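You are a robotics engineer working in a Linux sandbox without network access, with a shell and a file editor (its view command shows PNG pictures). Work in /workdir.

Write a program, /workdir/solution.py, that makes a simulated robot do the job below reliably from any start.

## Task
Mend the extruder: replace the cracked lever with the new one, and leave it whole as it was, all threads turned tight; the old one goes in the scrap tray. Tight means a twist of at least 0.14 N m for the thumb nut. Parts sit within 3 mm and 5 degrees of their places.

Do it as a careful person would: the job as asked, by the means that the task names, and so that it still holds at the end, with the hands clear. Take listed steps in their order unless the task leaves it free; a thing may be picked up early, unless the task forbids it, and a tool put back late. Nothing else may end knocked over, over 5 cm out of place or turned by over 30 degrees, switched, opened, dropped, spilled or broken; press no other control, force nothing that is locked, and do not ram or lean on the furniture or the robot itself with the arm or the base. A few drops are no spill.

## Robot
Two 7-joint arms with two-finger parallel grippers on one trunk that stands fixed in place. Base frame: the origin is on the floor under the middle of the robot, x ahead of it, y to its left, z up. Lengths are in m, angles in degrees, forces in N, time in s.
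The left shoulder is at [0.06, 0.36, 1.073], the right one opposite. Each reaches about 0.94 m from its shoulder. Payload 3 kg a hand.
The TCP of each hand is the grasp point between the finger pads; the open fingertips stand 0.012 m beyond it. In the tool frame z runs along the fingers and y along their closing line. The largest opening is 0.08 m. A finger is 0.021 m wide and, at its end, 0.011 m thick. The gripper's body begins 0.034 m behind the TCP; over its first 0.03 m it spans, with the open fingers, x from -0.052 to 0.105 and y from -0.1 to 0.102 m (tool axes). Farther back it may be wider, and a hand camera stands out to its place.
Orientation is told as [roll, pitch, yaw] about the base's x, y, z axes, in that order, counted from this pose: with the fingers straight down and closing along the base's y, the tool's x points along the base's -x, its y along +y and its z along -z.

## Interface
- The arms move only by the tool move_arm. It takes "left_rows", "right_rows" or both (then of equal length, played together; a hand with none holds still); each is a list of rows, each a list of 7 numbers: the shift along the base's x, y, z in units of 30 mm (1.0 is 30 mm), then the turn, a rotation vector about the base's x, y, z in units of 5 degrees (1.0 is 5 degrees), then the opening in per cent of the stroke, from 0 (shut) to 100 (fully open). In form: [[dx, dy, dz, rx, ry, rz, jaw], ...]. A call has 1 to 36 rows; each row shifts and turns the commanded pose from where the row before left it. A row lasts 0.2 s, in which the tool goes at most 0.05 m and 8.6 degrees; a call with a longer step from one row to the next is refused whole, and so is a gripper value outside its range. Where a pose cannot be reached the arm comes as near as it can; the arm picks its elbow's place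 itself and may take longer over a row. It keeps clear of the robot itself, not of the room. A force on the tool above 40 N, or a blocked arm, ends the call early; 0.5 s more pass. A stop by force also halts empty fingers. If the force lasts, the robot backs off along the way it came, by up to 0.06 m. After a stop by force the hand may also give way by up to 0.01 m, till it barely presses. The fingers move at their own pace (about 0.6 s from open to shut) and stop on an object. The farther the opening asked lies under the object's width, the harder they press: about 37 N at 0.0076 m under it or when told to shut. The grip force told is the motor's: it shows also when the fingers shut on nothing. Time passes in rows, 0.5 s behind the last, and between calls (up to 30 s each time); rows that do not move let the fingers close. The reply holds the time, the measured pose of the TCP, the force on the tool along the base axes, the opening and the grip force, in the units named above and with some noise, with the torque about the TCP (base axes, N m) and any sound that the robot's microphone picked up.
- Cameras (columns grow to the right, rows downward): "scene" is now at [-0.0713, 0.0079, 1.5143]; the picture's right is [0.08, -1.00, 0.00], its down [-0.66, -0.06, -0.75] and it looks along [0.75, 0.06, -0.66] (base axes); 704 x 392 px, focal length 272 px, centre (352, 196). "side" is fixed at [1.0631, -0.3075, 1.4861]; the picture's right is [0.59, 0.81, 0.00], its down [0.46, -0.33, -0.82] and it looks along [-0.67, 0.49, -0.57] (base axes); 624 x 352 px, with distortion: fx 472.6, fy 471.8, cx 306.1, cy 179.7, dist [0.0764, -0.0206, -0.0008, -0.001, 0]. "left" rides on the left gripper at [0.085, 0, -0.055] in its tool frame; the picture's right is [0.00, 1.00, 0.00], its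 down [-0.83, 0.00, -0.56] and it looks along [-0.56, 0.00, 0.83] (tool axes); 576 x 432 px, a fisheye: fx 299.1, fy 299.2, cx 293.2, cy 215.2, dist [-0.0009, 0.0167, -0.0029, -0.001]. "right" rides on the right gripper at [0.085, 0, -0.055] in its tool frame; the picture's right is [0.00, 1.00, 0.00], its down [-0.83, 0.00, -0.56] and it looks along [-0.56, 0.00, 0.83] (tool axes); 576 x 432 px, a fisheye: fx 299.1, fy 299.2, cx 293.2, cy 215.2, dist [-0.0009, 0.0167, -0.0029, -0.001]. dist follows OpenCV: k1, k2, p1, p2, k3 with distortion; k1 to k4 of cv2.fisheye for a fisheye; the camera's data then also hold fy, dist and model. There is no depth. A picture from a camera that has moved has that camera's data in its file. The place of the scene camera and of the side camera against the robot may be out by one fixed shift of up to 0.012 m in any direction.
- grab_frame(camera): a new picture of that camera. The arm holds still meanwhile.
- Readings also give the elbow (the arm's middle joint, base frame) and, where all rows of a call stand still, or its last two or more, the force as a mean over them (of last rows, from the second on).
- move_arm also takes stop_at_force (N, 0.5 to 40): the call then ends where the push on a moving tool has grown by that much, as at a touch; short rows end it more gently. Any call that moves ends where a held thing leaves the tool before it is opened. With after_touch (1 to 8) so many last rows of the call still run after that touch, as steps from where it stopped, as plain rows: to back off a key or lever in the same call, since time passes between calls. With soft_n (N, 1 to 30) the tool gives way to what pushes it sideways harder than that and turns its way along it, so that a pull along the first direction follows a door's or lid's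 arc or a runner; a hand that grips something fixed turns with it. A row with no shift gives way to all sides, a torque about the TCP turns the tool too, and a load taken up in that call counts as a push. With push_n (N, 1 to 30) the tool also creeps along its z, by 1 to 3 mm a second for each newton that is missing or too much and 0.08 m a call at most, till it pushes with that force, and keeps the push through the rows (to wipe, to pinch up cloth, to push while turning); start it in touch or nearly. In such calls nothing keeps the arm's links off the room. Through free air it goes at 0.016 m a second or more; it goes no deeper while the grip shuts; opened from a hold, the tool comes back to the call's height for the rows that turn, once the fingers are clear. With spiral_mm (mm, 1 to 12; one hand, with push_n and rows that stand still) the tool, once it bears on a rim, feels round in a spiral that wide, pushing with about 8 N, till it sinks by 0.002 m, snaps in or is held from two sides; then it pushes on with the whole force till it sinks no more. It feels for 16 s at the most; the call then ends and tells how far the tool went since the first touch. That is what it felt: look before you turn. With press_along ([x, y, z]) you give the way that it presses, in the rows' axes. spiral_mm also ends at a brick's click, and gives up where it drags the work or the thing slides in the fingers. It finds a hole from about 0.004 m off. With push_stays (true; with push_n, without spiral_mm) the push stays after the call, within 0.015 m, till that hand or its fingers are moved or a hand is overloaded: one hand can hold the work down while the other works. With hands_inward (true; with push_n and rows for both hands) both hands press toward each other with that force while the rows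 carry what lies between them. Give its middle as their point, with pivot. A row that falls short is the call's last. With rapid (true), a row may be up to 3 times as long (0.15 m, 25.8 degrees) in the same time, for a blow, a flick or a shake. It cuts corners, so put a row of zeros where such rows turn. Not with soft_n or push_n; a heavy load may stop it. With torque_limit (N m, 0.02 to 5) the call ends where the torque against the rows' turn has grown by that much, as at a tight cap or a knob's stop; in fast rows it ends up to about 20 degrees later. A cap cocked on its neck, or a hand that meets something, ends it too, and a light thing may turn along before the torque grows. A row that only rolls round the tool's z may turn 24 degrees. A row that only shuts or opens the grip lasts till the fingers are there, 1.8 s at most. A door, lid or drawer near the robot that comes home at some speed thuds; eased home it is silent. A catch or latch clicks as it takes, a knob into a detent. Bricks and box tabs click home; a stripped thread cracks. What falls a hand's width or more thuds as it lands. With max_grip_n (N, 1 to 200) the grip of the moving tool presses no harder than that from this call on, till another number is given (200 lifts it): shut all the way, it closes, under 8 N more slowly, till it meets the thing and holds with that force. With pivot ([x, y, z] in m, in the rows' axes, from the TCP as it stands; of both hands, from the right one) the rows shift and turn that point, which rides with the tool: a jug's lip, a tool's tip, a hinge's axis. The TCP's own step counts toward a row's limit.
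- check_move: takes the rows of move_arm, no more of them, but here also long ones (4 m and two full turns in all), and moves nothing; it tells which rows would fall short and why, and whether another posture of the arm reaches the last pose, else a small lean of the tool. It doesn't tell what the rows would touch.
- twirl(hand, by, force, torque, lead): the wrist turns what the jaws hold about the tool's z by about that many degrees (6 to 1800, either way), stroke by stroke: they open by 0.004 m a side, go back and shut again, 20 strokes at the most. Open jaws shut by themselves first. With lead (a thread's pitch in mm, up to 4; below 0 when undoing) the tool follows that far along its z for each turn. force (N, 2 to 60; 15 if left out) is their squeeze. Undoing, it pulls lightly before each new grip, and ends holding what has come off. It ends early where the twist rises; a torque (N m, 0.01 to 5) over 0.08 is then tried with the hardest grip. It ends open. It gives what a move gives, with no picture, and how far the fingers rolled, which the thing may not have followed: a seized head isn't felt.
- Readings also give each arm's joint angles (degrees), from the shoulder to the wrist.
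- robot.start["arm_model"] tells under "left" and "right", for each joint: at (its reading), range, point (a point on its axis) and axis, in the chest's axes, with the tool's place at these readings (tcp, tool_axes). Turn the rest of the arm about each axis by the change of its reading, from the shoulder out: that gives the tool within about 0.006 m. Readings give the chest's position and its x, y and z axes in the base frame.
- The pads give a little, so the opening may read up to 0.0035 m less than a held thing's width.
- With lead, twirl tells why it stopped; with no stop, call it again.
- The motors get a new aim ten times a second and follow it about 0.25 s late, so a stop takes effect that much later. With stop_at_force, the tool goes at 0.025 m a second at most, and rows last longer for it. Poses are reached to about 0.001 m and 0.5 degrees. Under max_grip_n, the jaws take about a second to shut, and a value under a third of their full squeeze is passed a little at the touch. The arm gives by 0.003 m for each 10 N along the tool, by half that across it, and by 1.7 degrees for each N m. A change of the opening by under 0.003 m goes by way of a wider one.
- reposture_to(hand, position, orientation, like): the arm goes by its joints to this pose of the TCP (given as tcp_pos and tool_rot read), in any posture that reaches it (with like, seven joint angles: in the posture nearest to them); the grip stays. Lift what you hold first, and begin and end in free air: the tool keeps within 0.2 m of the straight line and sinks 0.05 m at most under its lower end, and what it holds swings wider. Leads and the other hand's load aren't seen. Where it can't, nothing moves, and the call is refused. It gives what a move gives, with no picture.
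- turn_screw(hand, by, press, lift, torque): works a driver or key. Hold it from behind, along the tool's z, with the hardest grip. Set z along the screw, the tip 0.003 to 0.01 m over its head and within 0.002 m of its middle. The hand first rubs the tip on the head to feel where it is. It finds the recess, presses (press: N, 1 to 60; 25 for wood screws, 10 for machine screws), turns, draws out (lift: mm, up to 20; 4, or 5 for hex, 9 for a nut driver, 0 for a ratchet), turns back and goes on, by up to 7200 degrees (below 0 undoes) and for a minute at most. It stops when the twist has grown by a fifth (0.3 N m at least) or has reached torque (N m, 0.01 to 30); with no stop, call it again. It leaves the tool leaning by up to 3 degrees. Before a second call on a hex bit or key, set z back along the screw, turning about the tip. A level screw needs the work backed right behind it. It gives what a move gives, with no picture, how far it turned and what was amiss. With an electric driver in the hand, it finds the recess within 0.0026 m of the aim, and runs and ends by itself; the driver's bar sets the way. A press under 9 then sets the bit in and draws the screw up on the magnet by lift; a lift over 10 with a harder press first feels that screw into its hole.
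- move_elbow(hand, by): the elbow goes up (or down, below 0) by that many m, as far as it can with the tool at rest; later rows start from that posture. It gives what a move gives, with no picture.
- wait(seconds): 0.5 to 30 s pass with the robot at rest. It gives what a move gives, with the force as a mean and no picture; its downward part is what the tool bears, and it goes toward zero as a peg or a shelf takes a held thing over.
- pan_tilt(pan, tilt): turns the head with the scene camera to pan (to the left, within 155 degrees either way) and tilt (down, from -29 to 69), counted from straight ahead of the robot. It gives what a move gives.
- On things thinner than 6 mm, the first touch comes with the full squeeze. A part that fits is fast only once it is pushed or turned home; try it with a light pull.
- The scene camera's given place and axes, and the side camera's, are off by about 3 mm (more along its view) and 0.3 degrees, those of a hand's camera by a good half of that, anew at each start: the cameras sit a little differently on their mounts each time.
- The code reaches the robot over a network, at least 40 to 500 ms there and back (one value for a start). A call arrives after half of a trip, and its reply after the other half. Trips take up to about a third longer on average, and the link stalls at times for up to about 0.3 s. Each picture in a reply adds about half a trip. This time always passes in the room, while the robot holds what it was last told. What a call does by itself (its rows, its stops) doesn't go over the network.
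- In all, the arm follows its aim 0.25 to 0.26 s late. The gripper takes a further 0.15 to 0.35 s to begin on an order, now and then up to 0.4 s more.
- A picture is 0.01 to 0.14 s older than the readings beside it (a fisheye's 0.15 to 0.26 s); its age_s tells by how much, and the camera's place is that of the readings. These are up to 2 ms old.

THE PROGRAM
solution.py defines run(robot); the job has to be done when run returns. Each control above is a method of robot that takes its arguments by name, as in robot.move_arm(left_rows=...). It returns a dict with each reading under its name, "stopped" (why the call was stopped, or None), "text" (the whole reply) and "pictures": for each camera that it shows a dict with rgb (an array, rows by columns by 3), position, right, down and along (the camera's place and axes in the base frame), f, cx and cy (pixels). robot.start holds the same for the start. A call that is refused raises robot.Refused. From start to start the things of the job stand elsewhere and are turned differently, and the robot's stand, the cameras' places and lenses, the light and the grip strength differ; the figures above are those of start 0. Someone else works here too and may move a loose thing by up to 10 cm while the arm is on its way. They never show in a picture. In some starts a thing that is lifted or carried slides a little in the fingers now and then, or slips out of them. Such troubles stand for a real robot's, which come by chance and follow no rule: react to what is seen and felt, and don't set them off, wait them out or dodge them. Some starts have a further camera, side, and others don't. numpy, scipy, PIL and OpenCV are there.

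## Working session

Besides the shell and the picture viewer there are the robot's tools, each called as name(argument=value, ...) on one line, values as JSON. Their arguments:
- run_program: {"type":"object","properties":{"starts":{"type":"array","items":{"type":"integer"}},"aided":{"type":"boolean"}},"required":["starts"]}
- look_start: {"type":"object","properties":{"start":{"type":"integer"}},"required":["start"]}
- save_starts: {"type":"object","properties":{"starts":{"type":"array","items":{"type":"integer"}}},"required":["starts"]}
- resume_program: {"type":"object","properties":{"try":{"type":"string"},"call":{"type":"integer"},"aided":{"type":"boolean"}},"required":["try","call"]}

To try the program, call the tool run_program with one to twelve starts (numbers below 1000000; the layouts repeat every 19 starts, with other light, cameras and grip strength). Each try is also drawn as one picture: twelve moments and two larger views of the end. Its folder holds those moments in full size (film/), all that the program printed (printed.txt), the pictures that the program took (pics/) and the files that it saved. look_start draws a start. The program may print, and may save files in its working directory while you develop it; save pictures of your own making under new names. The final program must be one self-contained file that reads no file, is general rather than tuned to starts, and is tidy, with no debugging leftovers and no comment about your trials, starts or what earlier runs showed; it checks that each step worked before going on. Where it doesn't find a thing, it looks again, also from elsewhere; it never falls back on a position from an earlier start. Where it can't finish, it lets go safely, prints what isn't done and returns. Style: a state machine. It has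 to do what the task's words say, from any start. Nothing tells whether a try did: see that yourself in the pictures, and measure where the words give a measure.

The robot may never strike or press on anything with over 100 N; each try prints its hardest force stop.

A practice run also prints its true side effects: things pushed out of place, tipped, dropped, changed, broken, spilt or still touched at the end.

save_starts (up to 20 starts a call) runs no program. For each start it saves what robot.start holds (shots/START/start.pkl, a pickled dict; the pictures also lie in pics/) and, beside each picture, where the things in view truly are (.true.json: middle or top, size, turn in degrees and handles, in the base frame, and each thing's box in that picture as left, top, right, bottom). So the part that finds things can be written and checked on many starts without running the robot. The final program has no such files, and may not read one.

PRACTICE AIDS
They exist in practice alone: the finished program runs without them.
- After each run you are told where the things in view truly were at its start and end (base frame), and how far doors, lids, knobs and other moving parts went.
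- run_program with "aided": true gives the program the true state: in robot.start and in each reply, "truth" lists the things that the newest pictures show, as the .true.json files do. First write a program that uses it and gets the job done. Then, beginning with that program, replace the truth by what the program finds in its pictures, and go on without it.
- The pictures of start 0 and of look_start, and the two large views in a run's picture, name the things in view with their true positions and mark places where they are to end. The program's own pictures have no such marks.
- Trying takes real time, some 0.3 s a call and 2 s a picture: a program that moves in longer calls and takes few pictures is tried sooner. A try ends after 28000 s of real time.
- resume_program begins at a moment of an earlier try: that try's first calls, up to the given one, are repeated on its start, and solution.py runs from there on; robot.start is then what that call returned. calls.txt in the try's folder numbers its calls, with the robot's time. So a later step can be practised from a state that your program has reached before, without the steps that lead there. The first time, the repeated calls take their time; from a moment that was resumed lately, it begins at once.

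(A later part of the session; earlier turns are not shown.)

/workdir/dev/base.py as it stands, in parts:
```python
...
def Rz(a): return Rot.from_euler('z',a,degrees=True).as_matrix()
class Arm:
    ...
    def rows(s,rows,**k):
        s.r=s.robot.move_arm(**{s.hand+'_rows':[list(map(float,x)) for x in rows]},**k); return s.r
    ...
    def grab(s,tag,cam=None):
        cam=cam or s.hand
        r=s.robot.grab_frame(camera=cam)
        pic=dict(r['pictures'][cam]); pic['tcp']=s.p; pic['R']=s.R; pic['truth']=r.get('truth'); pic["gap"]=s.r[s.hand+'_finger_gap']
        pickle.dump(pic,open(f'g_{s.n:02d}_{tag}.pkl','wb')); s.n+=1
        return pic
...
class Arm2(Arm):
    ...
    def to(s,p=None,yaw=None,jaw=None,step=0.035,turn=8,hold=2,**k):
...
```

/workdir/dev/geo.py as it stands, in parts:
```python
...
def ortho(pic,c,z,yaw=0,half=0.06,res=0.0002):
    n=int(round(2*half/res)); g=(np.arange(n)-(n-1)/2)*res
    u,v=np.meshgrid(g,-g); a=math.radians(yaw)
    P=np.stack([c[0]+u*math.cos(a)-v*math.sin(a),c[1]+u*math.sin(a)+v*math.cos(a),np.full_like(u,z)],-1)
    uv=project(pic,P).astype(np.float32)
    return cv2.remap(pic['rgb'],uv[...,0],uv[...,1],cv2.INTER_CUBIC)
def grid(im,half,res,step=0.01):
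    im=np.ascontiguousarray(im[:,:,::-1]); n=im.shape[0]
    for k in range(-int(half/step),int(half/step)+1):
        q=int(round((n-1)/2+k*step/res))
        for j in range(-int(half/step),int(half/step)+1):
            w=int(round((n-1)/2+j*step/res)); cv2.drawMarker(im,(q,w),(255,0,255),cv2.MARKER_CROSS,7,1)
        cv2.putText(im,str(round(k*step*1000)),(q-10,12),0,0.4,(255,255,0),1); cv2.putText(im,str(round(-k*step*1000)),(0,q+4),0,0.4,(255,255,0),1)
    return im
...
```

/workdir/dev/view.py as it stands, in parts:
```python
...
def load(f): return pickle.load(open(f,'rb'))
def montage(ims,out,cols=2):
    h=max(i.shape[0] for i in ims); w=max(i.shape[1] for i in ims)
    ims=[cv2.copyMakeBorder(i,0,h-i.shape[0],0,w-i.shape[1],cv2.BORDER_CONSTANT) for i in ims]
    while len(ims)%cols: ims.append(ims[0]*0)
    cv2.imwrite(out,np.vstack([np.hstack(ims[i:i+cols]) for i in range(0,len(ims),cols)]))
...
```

View /workdir/pics/a.png

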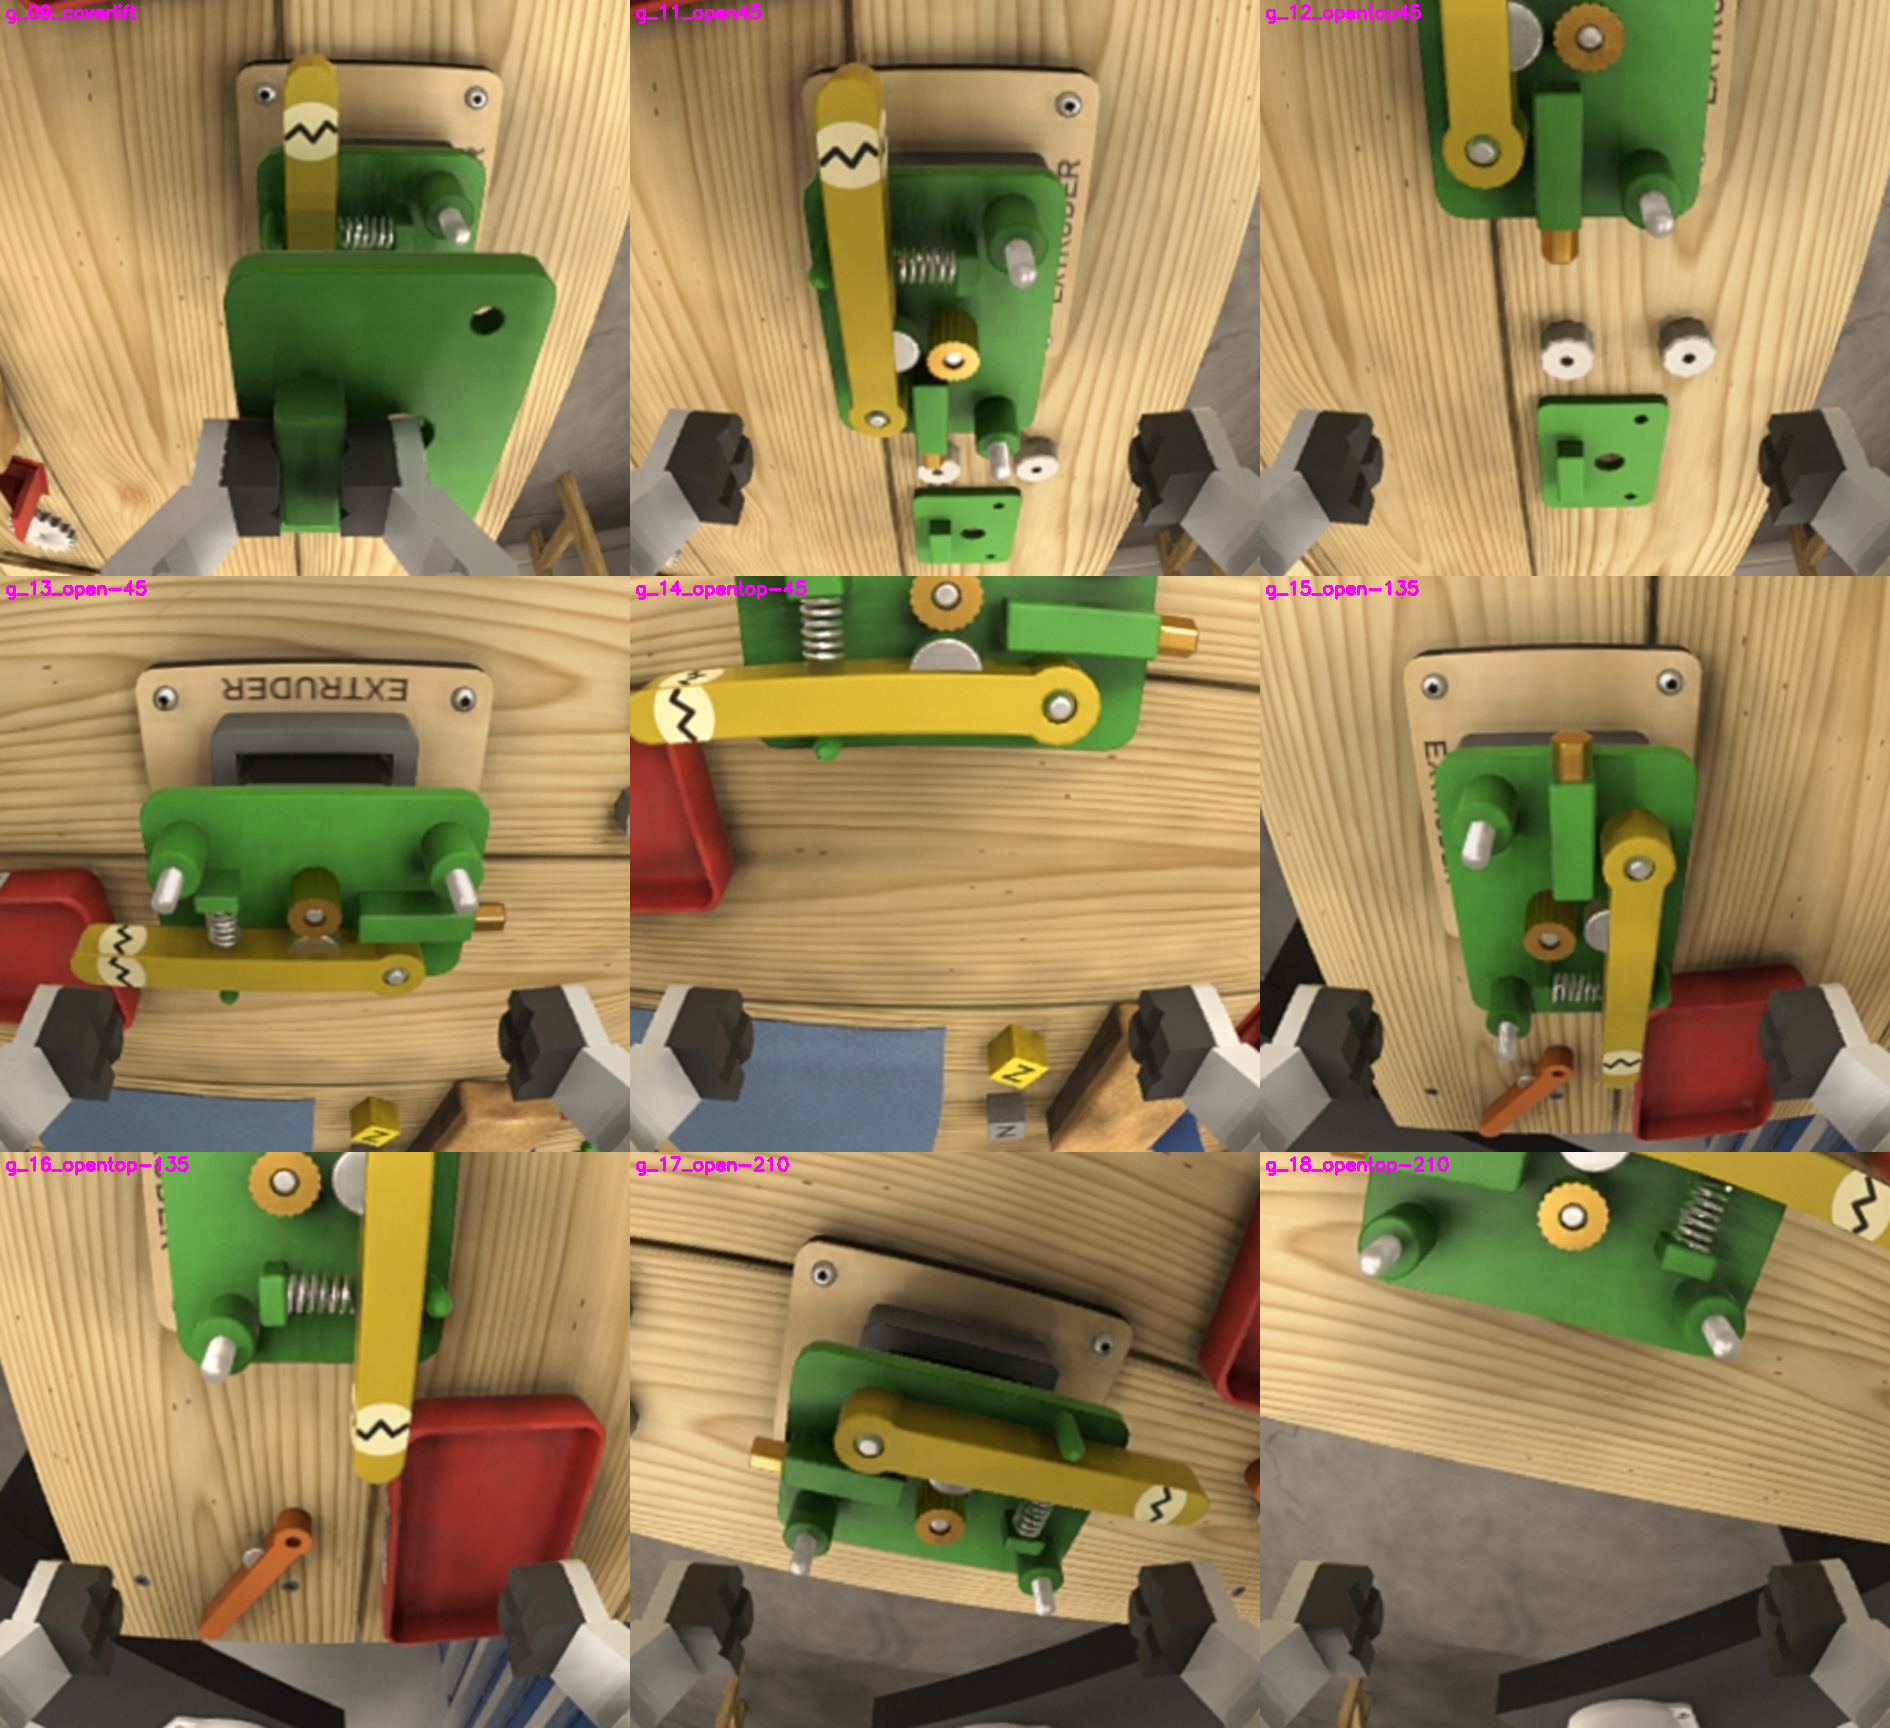

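```bash
cd /workdir; ls -l --time-style=full-iso runs/*/calls.txt runs/*/solution.py runs/006_start0/g_* dev/e*.py | awk '{print $7,$9}'; python3 -c "
import sys; sys.path.insert(0,'dev')
from geo import *; from view import *
import glob
ims=[]
for f in ['g_11_open45','g_12_opentop45','g_13_open-45','g_14_opentop-45','g_15_open-135','g_16_opentop-135']:
    p=load(f'runs/006_start0/{f}.pkl')
    for z in (0.966,): ims.append(grid(ortho(p,[0.666,0.083],z,-135,0.07,0.0002),0.07,0.0002))
montage(ims,'pics/a.png',2)
"
```

```text
08:48:53.106238945 dev/e1.py
08:53:14.090247939 dev/e2.py
09:03:17.817091214 dev/e3.py
09:17:37.058298360 dev/e4.py
00:00:00.000000000 runs/002_start2/calls.txt
08:49:41.952253274 runs/002_start2/solution.py
00:00:00.000000000 runs/003_start2/calls.txt
08:50:59.794982942 runs/003_start2/solution.py
00:00:00.000000000 runs/004_start2/calls.txt
08:54:07.277697764 runs/004_start2/solution.py
00:00:00.000000000 runs/005_start2/calls.txt
09:03:58.907596737 runs/005_start2/solution.py
00:00:00.000000000 runs/006_start0/calls.txt
09:22:03.327661995 runs/006_start0/g_00_nutheld.pkl
09:22:25.116844858 runs/006_start0/g_01_put.pkl
09:25:37.324934613 runs/006_start0/g_02_nutheld.pkl
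09:25:53.391654612 runs/006_start0/g_03_put.pkl
09:25:58.764346687 runs/006_start0/g_04_nonuts-135.pkl
09:26:03.309156185 runs/006_start0/g_05_nonuts-45.pkl
09:26:07.825294148 runs/006_start0/g_06_nonuts45.pkl
09:26:11.843494225 runs/006_start0/g_07_rib.pkl
09:26:16.740806058 runs/006_start0/g_08_ribheld.pkl
09:26:21.359676144 runs/006_start0/g_09_coverlift.pkl
09:26:33.380747415 runs/006_start0/g_10_put.pkl
09:26:38.424622120 runs/006_start0/g_11_open45.pkl
09:26:41.535277582 runs/006_start0/g_12_opentop45.pkl
09:26:46.303671168 runs/006_start0/g_13_open-45.pkl
09:26:49.260270394 runs/006_start0/g_14_opentop-45.pkl
09:26:54.458530402 runs/006_start0/g_15_open-135.pkl
09:26:57.370524419 runs/006_start0/g_16_opentop-135.pkl
09:27:02.520294218 runs/006_start0/g_17_open-210.pkl
09:27:05.415687586 runs/006_start0/g_18_opentop-210.pkl
09:18:25.002859567 runs/006_start0/solution.py
```

View /workdir/pics/a.png

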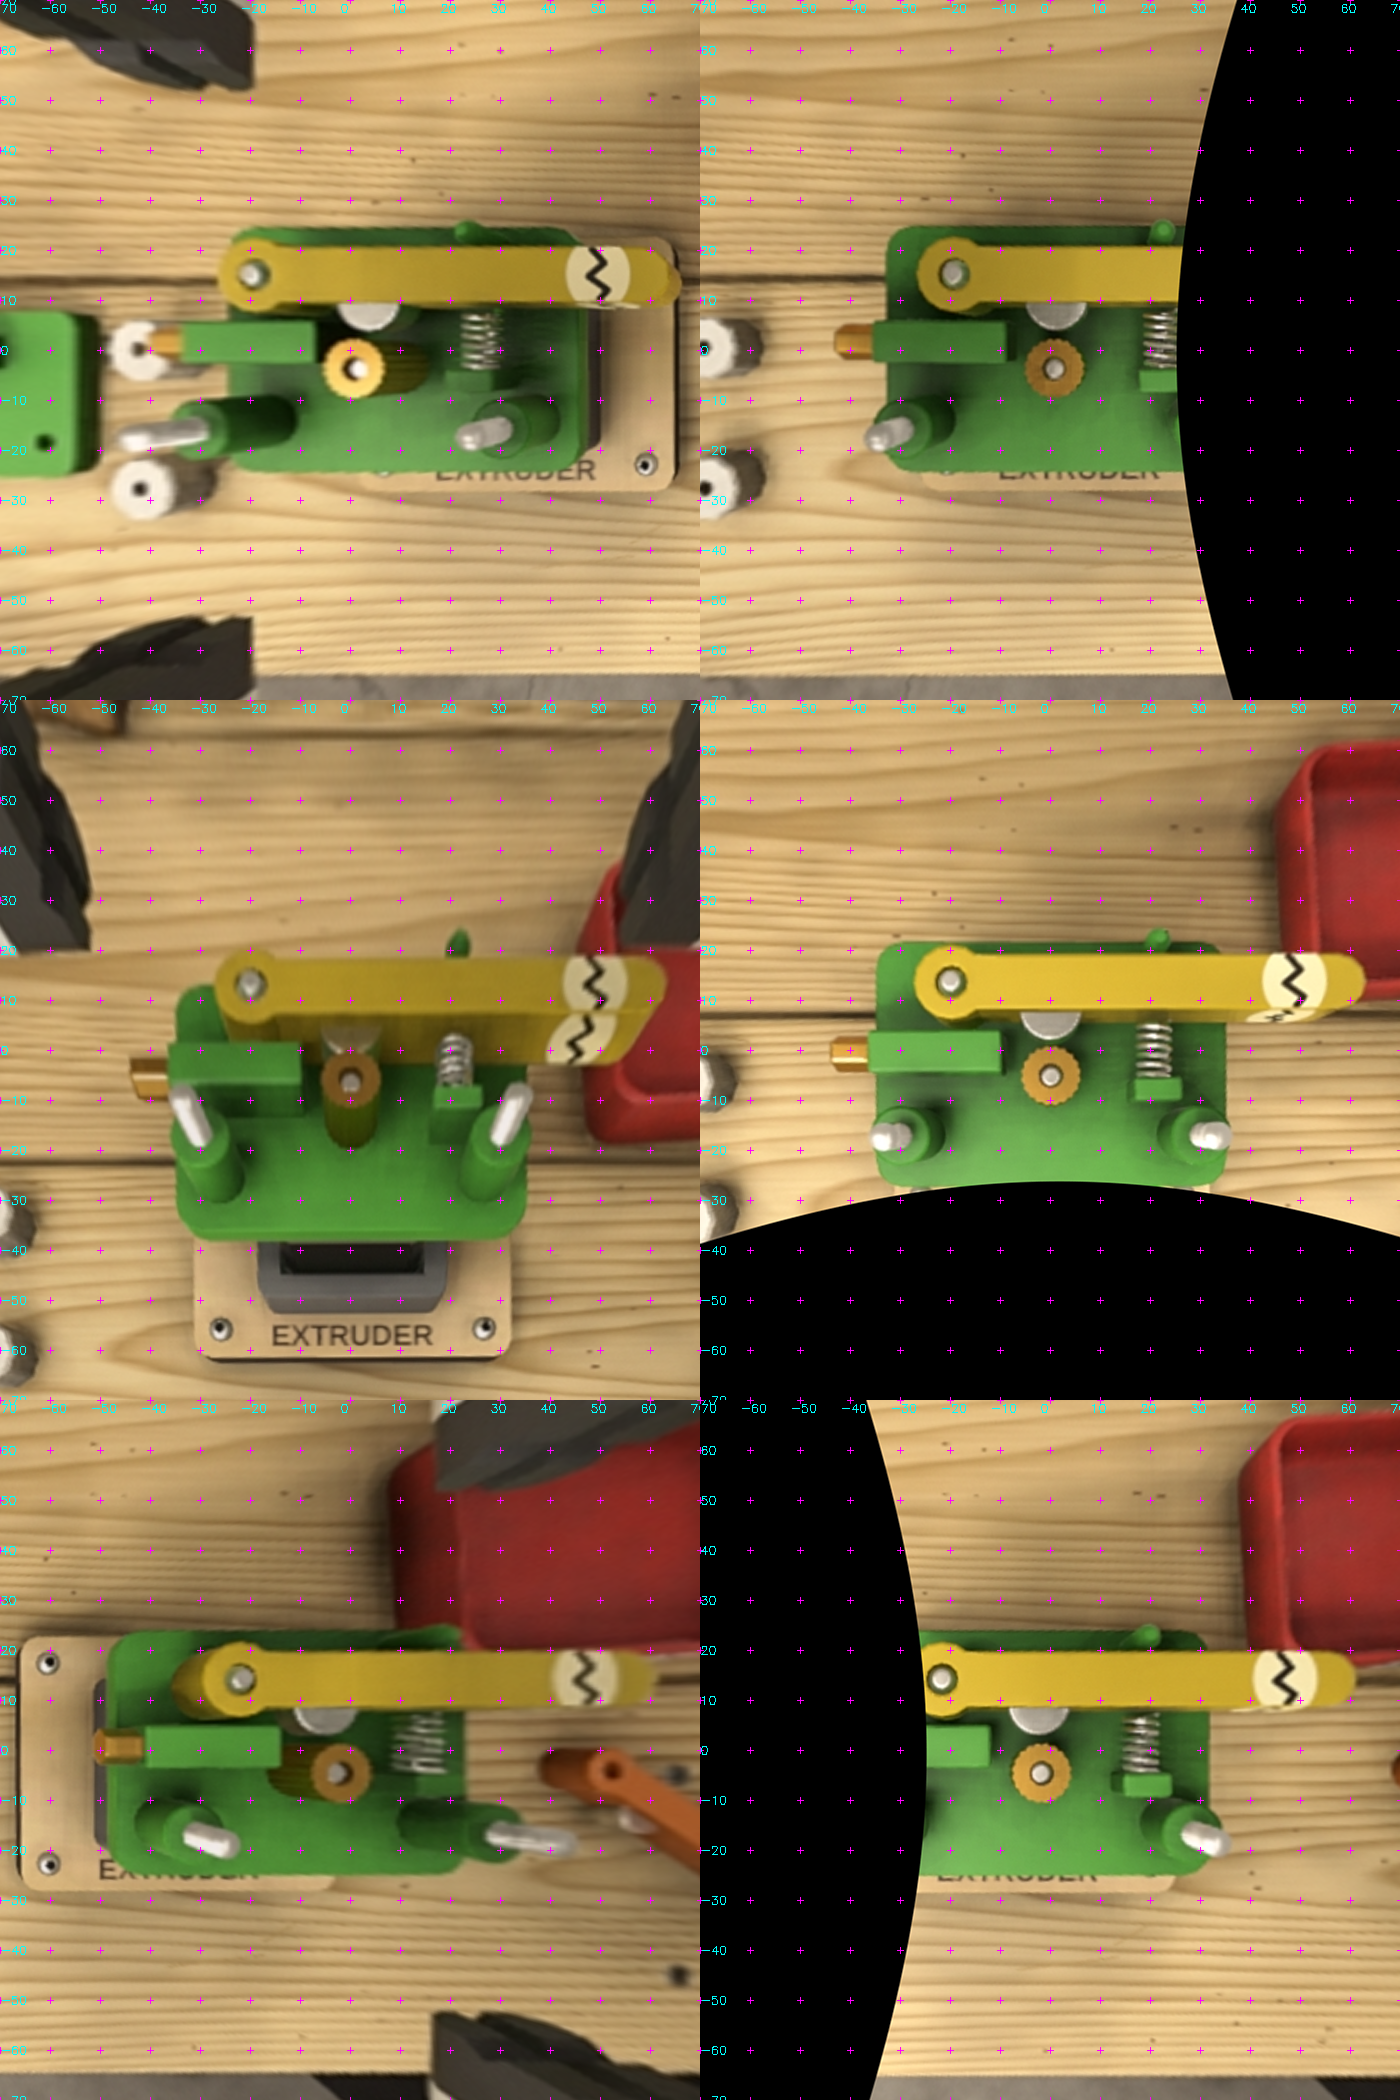

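```bash
cd /workdir; cat > dev/e5.py <<'EOF'
def run(robot):
    a=Arm2(robot,'left')
    c=np.array([0.6664,0.0834,0])
    E=lambda u,v,z: np.array([*(c+Rz(-135)@[u,v,0])[:2],z])
    def brief(tag):
        r=a.r; print(tag,r['time_s'],np.round((a.p-n)*1000,1),r['left_tool_rot'],'F',r['left_wrist_force'],'T',r['left_torque'],'gap',r['left_finger_gap'],r['left_gripper_force'],'j7',r['left_joint angles'][6],(r['stopped'] or '')[:150], [l for l in r['text'].split('\n') if 'sound' in l or 'mean' in l or 'reach' in l or 'rolled' in l],[(t['centre'][2],t['yaw'],t['tilt']) for t in r['truth'] if t['name']=='thumb nut'][:1])
    n=E(-0.03,-0.016,0.987)
    p0=a.p
    a.to(n+[0,0,0.03],-200,jaw=42,hold=0); brief('arrive')
    for k in range(4):
        a.r=robot.wait(seconds=0.5); brief('wait')
    a.rows([[0,0,-1,0,0,0,42]]); brief('down')
    for k in range(3):
        a.r=robot.wait(seconds=0.5); brief('wait')
    for k in range(2):
        a.to(n,-200,hold=1); brief('corr')
    a.grab('at')
    Z=lambda jaw:[0,0,0,0,0,0,jaw]
    roll=lambda deg,jaw,m=12:[[0,0,0,0,0,deg/m/5,jaw]]*m
    dz=lambda d,jaw:[0,0,d/0.03,0,0,0,jaw]
    a.rows([Z(0)],max_grip_n=25); brief('shut')
    for k in range(6):
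        a.rows([[0,0,0,0,0,0.5/5,0]]); brief('break')
    a.rows([[0,0,0,0,0,-3/5,0]])
    for k in range(9):
        a.rows([dz(0.002,0)]+roll(280,0)+[Z(0)]*2); brief('turned')
        if a.r['left_wrist_force'][2]>-1.5:
            a.rows([dz(0.003,0),Z(0),Z(0)]); brief('pull')
            if a.r['left_wrist_force'][2]>-2.5: break
            a.rows([dz(-0.003,0)])
        a.rows([dz(-0.0014,0),Z(42)]+roll(-280,42)+[Z(42)]); brief('back')
        a.rows([Z(0)]); brief('shut')
    a.rows([dz(0.01,0),Z(0),Z(0)]); brief('off'); a.grab('off')
    a.rows([dz(-0.002,0)]*10,stop_at_force=3); brief('touch'); a.grab('touch')
    a.rows([dz(-0.001,0)],max_grip_n=10)
    for k in range(9):
        a.rows(roll(-280,0)+[Z(0)]*2,torque_limit=0.1); brief('on')
        if a.r['stopped']: break
        a.rows([Z(42),dz(-0.0006,42)]+roll(280,42)+[Z(42)]); brief('back')
        a.rows([Z(0)]); brief('shut')
    a.rows([Z(42)]); y=a.yaw; a.rows(roll(60-y,42)); a.to([n[0],n[1],0.987],60); brief('ready')
    a.r=robot.twirl(hand='left',by=360,force=15,lead=0.8,torque=0.2); brief('twirl'); print(a.r['text'][-400:])
    a.jaw=42; a.to([n[0],n[1],0.987],60)
    a.rows([Z(0)],max_grip_n=200); brief('shut')
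    for k in range(25):
        a.rows([[0,0,0,0,0,-(1 if k<5 else 4)/5,0],Z(0),Z(0)]); brief('tight')
    a.rows([Z(42)])
EOF
cat dev/base.py dev/e5.py > solution.py
```

```text
(no output)
```

run_program(starts=[0], aided=true)

```text
start 0: the program ran to its end; ended at 216 s after 90 calls; force stops 0; side effects: none; picture: runs/007_start0/film.png
truly, at the start (base frame, m): new lever middle [0.526, -0.016, 0.906], turned -168.0 degrees; extruder cover middle [0.666, 0.083, 0.975], turned -135.0 degrees; thumb nut middle [0.676, 0.116, 0.979], turned -135.0 degrees; thumb nut middle [0.634, 0.074, 0.979], turned -135.0 degrees; cracked lever middle [0.663, 0.061, 0.96], turned -135.0 degrees; scrap tray top [0.617, -0.061, 0.904], turned -132.0 degrees; scrap tray middle [0.617, -0.061, 0.911], turned -132.0 degrees; cleaning cloth middle [0.796, -0.191, 0.901]; printed cube middle [0.831, -0.032, 0.91], turned 13.0 degrees
truly, at the end (base frame, m): new lever middle [0.526, -0.016, 0.906], turned -168.0 degrees; extruder cover middle [0.666, 0.083, 0.975], turned -136.0 degrees; drive gear middle [0.663, 0.086, 0.96], turned -135.0 degrees; thumb nut middle [0.676, 0.116, 0.979], turned 76.0 degrees; thumb nut middle [0.634, 0.074, 0.979], turned -135.0 degrees; cracked lever middle [0.663, 0.061, 0.96], turned -135.0 degrees; scrap tray top [0.617, -0.061, 0.904], turned -132.0 degrees; scrap tray middle [0.617, -0.061, 0.911], turned -132.0 degrees; printed cube middle [0.831, -0.032, 0.91], turned 13.0 degrees; sanding block middle [0.898, -0.007, 0.915], turned -55.0 degrees; printed bracket middle [0.937, 0.06, 0.92], turned -61.0 degrees; printed cube middle [0.873, -0.074, 0.91], turned 50.0 degrees; printed gear middle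 [0.986, 0.11, 0.904], turned -135.0 degrees; cleaning cloth middle [0.796, -0.191, 0.901]; printed bracket middle [0.997, -0.028, 0.92], turned -24.0 degrees; printed knob middle [0.937, -0.124, 0.913], turned 87.0 degrees
5, -0.06, 0.15] gap 0.0197 37.0 j7 39.1  ['left_mean force: [3.87, -3.57, 0.12]', 'right_mean force: [-0.13, -0.16, 0.01]'] [(0.979, 79.0, 0)]
tight 201.3 [ 0.6  0.3 -0.7] [-0.4, 0.1, 14.8] F [6.7, -3.9, -0.1] T [-0.06, 0.02, 0.05] gap 0.0194 36.9 j7 35.0  ['left_mean force: [5.0, -3.91, 0.1]', 'right_mean force: [0.03, 0.02, 0.02]'] [(0.979, 79.0, 0)]
tight 203.2 [ 0.5  0.2 -0.7] [-0.2, 0.2, 10.9] F [0.6, -0.5, -2.8] T [-0.2, -0.06, -0.05] gap 0.0194 37.0 j7 31.4  ['left_mean force: [0.57, -1.0, -0.29]', 'right_mean force: [0.13, -0.04, -0.24]'] [(0.979, 79.0, 0)]
tight 204.4 [ 0.6  0.2 -0.6] [-0.4, 0.2, 7.2] F [4.3, -2.9, -2.6] T [0.08, -0.03, 0.11] gap 0.0193 37.0 j7 27.8  ['left_mean force: [3.34, -3.3, -2.32]', 'right_mean force: [0.09, -0.21, -0.22]'] [(0.979, 79.0, 0)]
tight 205.5 [ 0.   0.1 -0.5] [-0.4, 0.1, 3.3] F [-0.4, -2.6, 0.0] T [-0.21, 0.04, 0.19] gap 0.0194 37.0 j7 24.0  ['left_mean force: [1.35, -2.94, 0.04]', 'right_mean force: [-0.15, 0.04, -0.26]'] [(0.979, 79.0, 0)]
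tight 206.7 [ 0.2  0.1 -0.5] [-0.4, 0.1, -0.6] F [1.4, -5.2, -0.7] T [0.22, 0.05, 0.2] gap 0.0194 36.7 j7 20.3  ['left_mean force: [1.16, -3.35, 0.22]', 'right_mean force: [-0.03, 0.18, -0.21]'] [(0.979, 77.0, 0)]
tight 207.9 [ 0.2  0.1 -0.4] [-0.4, 0.2, -4.6] F [1.9, -3.7, 0.1] T [-0.09, 0.11, 0.19] gap 0.0196 36.8 j7 16.5  ['left_mean force: [0.99, -2.78, -0.14]', 'right_mean force: [-0.2, -0.06, -0.05]'] [(0.979, 77.0, 0)]
tight 209.1 [ 0.   0.1 -0.3] [-0.3, 0.1, -8.6] F [1.0, -2.3, 0.2] T [0.05, 0.08, 0.3] gap 0.0196 37.1 j7 12.8  ['left_mean force: [3.02, -3.5, -0.45]', 'right_mean force: [-0.11, 0.41, -0.02]'] [(0.979, 77.0, 0)]
tight 210.2 [ 0.   0.1 -0.3] [-0.4, 0.1, -12.9] F [0.8, -3.4, -0.5] T [0.04, 0.02, 0.33] gap 0.0195 37.0 j7 8.6  ['left_mean force: [0.7, -3.78, 0.02]', 'right_mean force: [0.27, -0.05, -0.07]'] [(0.979, 76.0, 0)]
tight 211.4 [ 0.   0.1 -0.2] [-0.4, 0.0, -17.0] F [0.4, -2.0, 0.3] T [0.04, 0.0, 0.23] gap 0.0198 36.6 j7 4.6  ['left_mean force: [0.15, -2.68, -0.01]', 'right_mean force: [-0.08, 0.2, 0.12]'] [(0.979, 76.0, 0)]
tight 212.6 [-0.2  0.2 -0.2] [-0.4, 0.0, -21.1] F [1.3, -2.8, 0.9] T [-0.08, 0.03, 0.12] gap 0.0197 37.0 j7 0.8  ['left_mean force: [0.07, -2.75, 0.36]', 'right_mean force: [-0.01, 0.02, -0.4]'] [(0.979, 76.0, 0)]
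tight 213.8 [-0.2  0.2 -0.1] [-0.4, 0.0, -25.0] F [1.3, -3.7, 0.5] T [0.07, -0.04, -0.01] gap 0.0191 37.0 j7 -3.0  ['left_mean force: [0.1, -3.74, 0.14]', 'right_mean force: [-0.22, 0.1, -0.03]'] [(0.979, 76.0, 0)]
```

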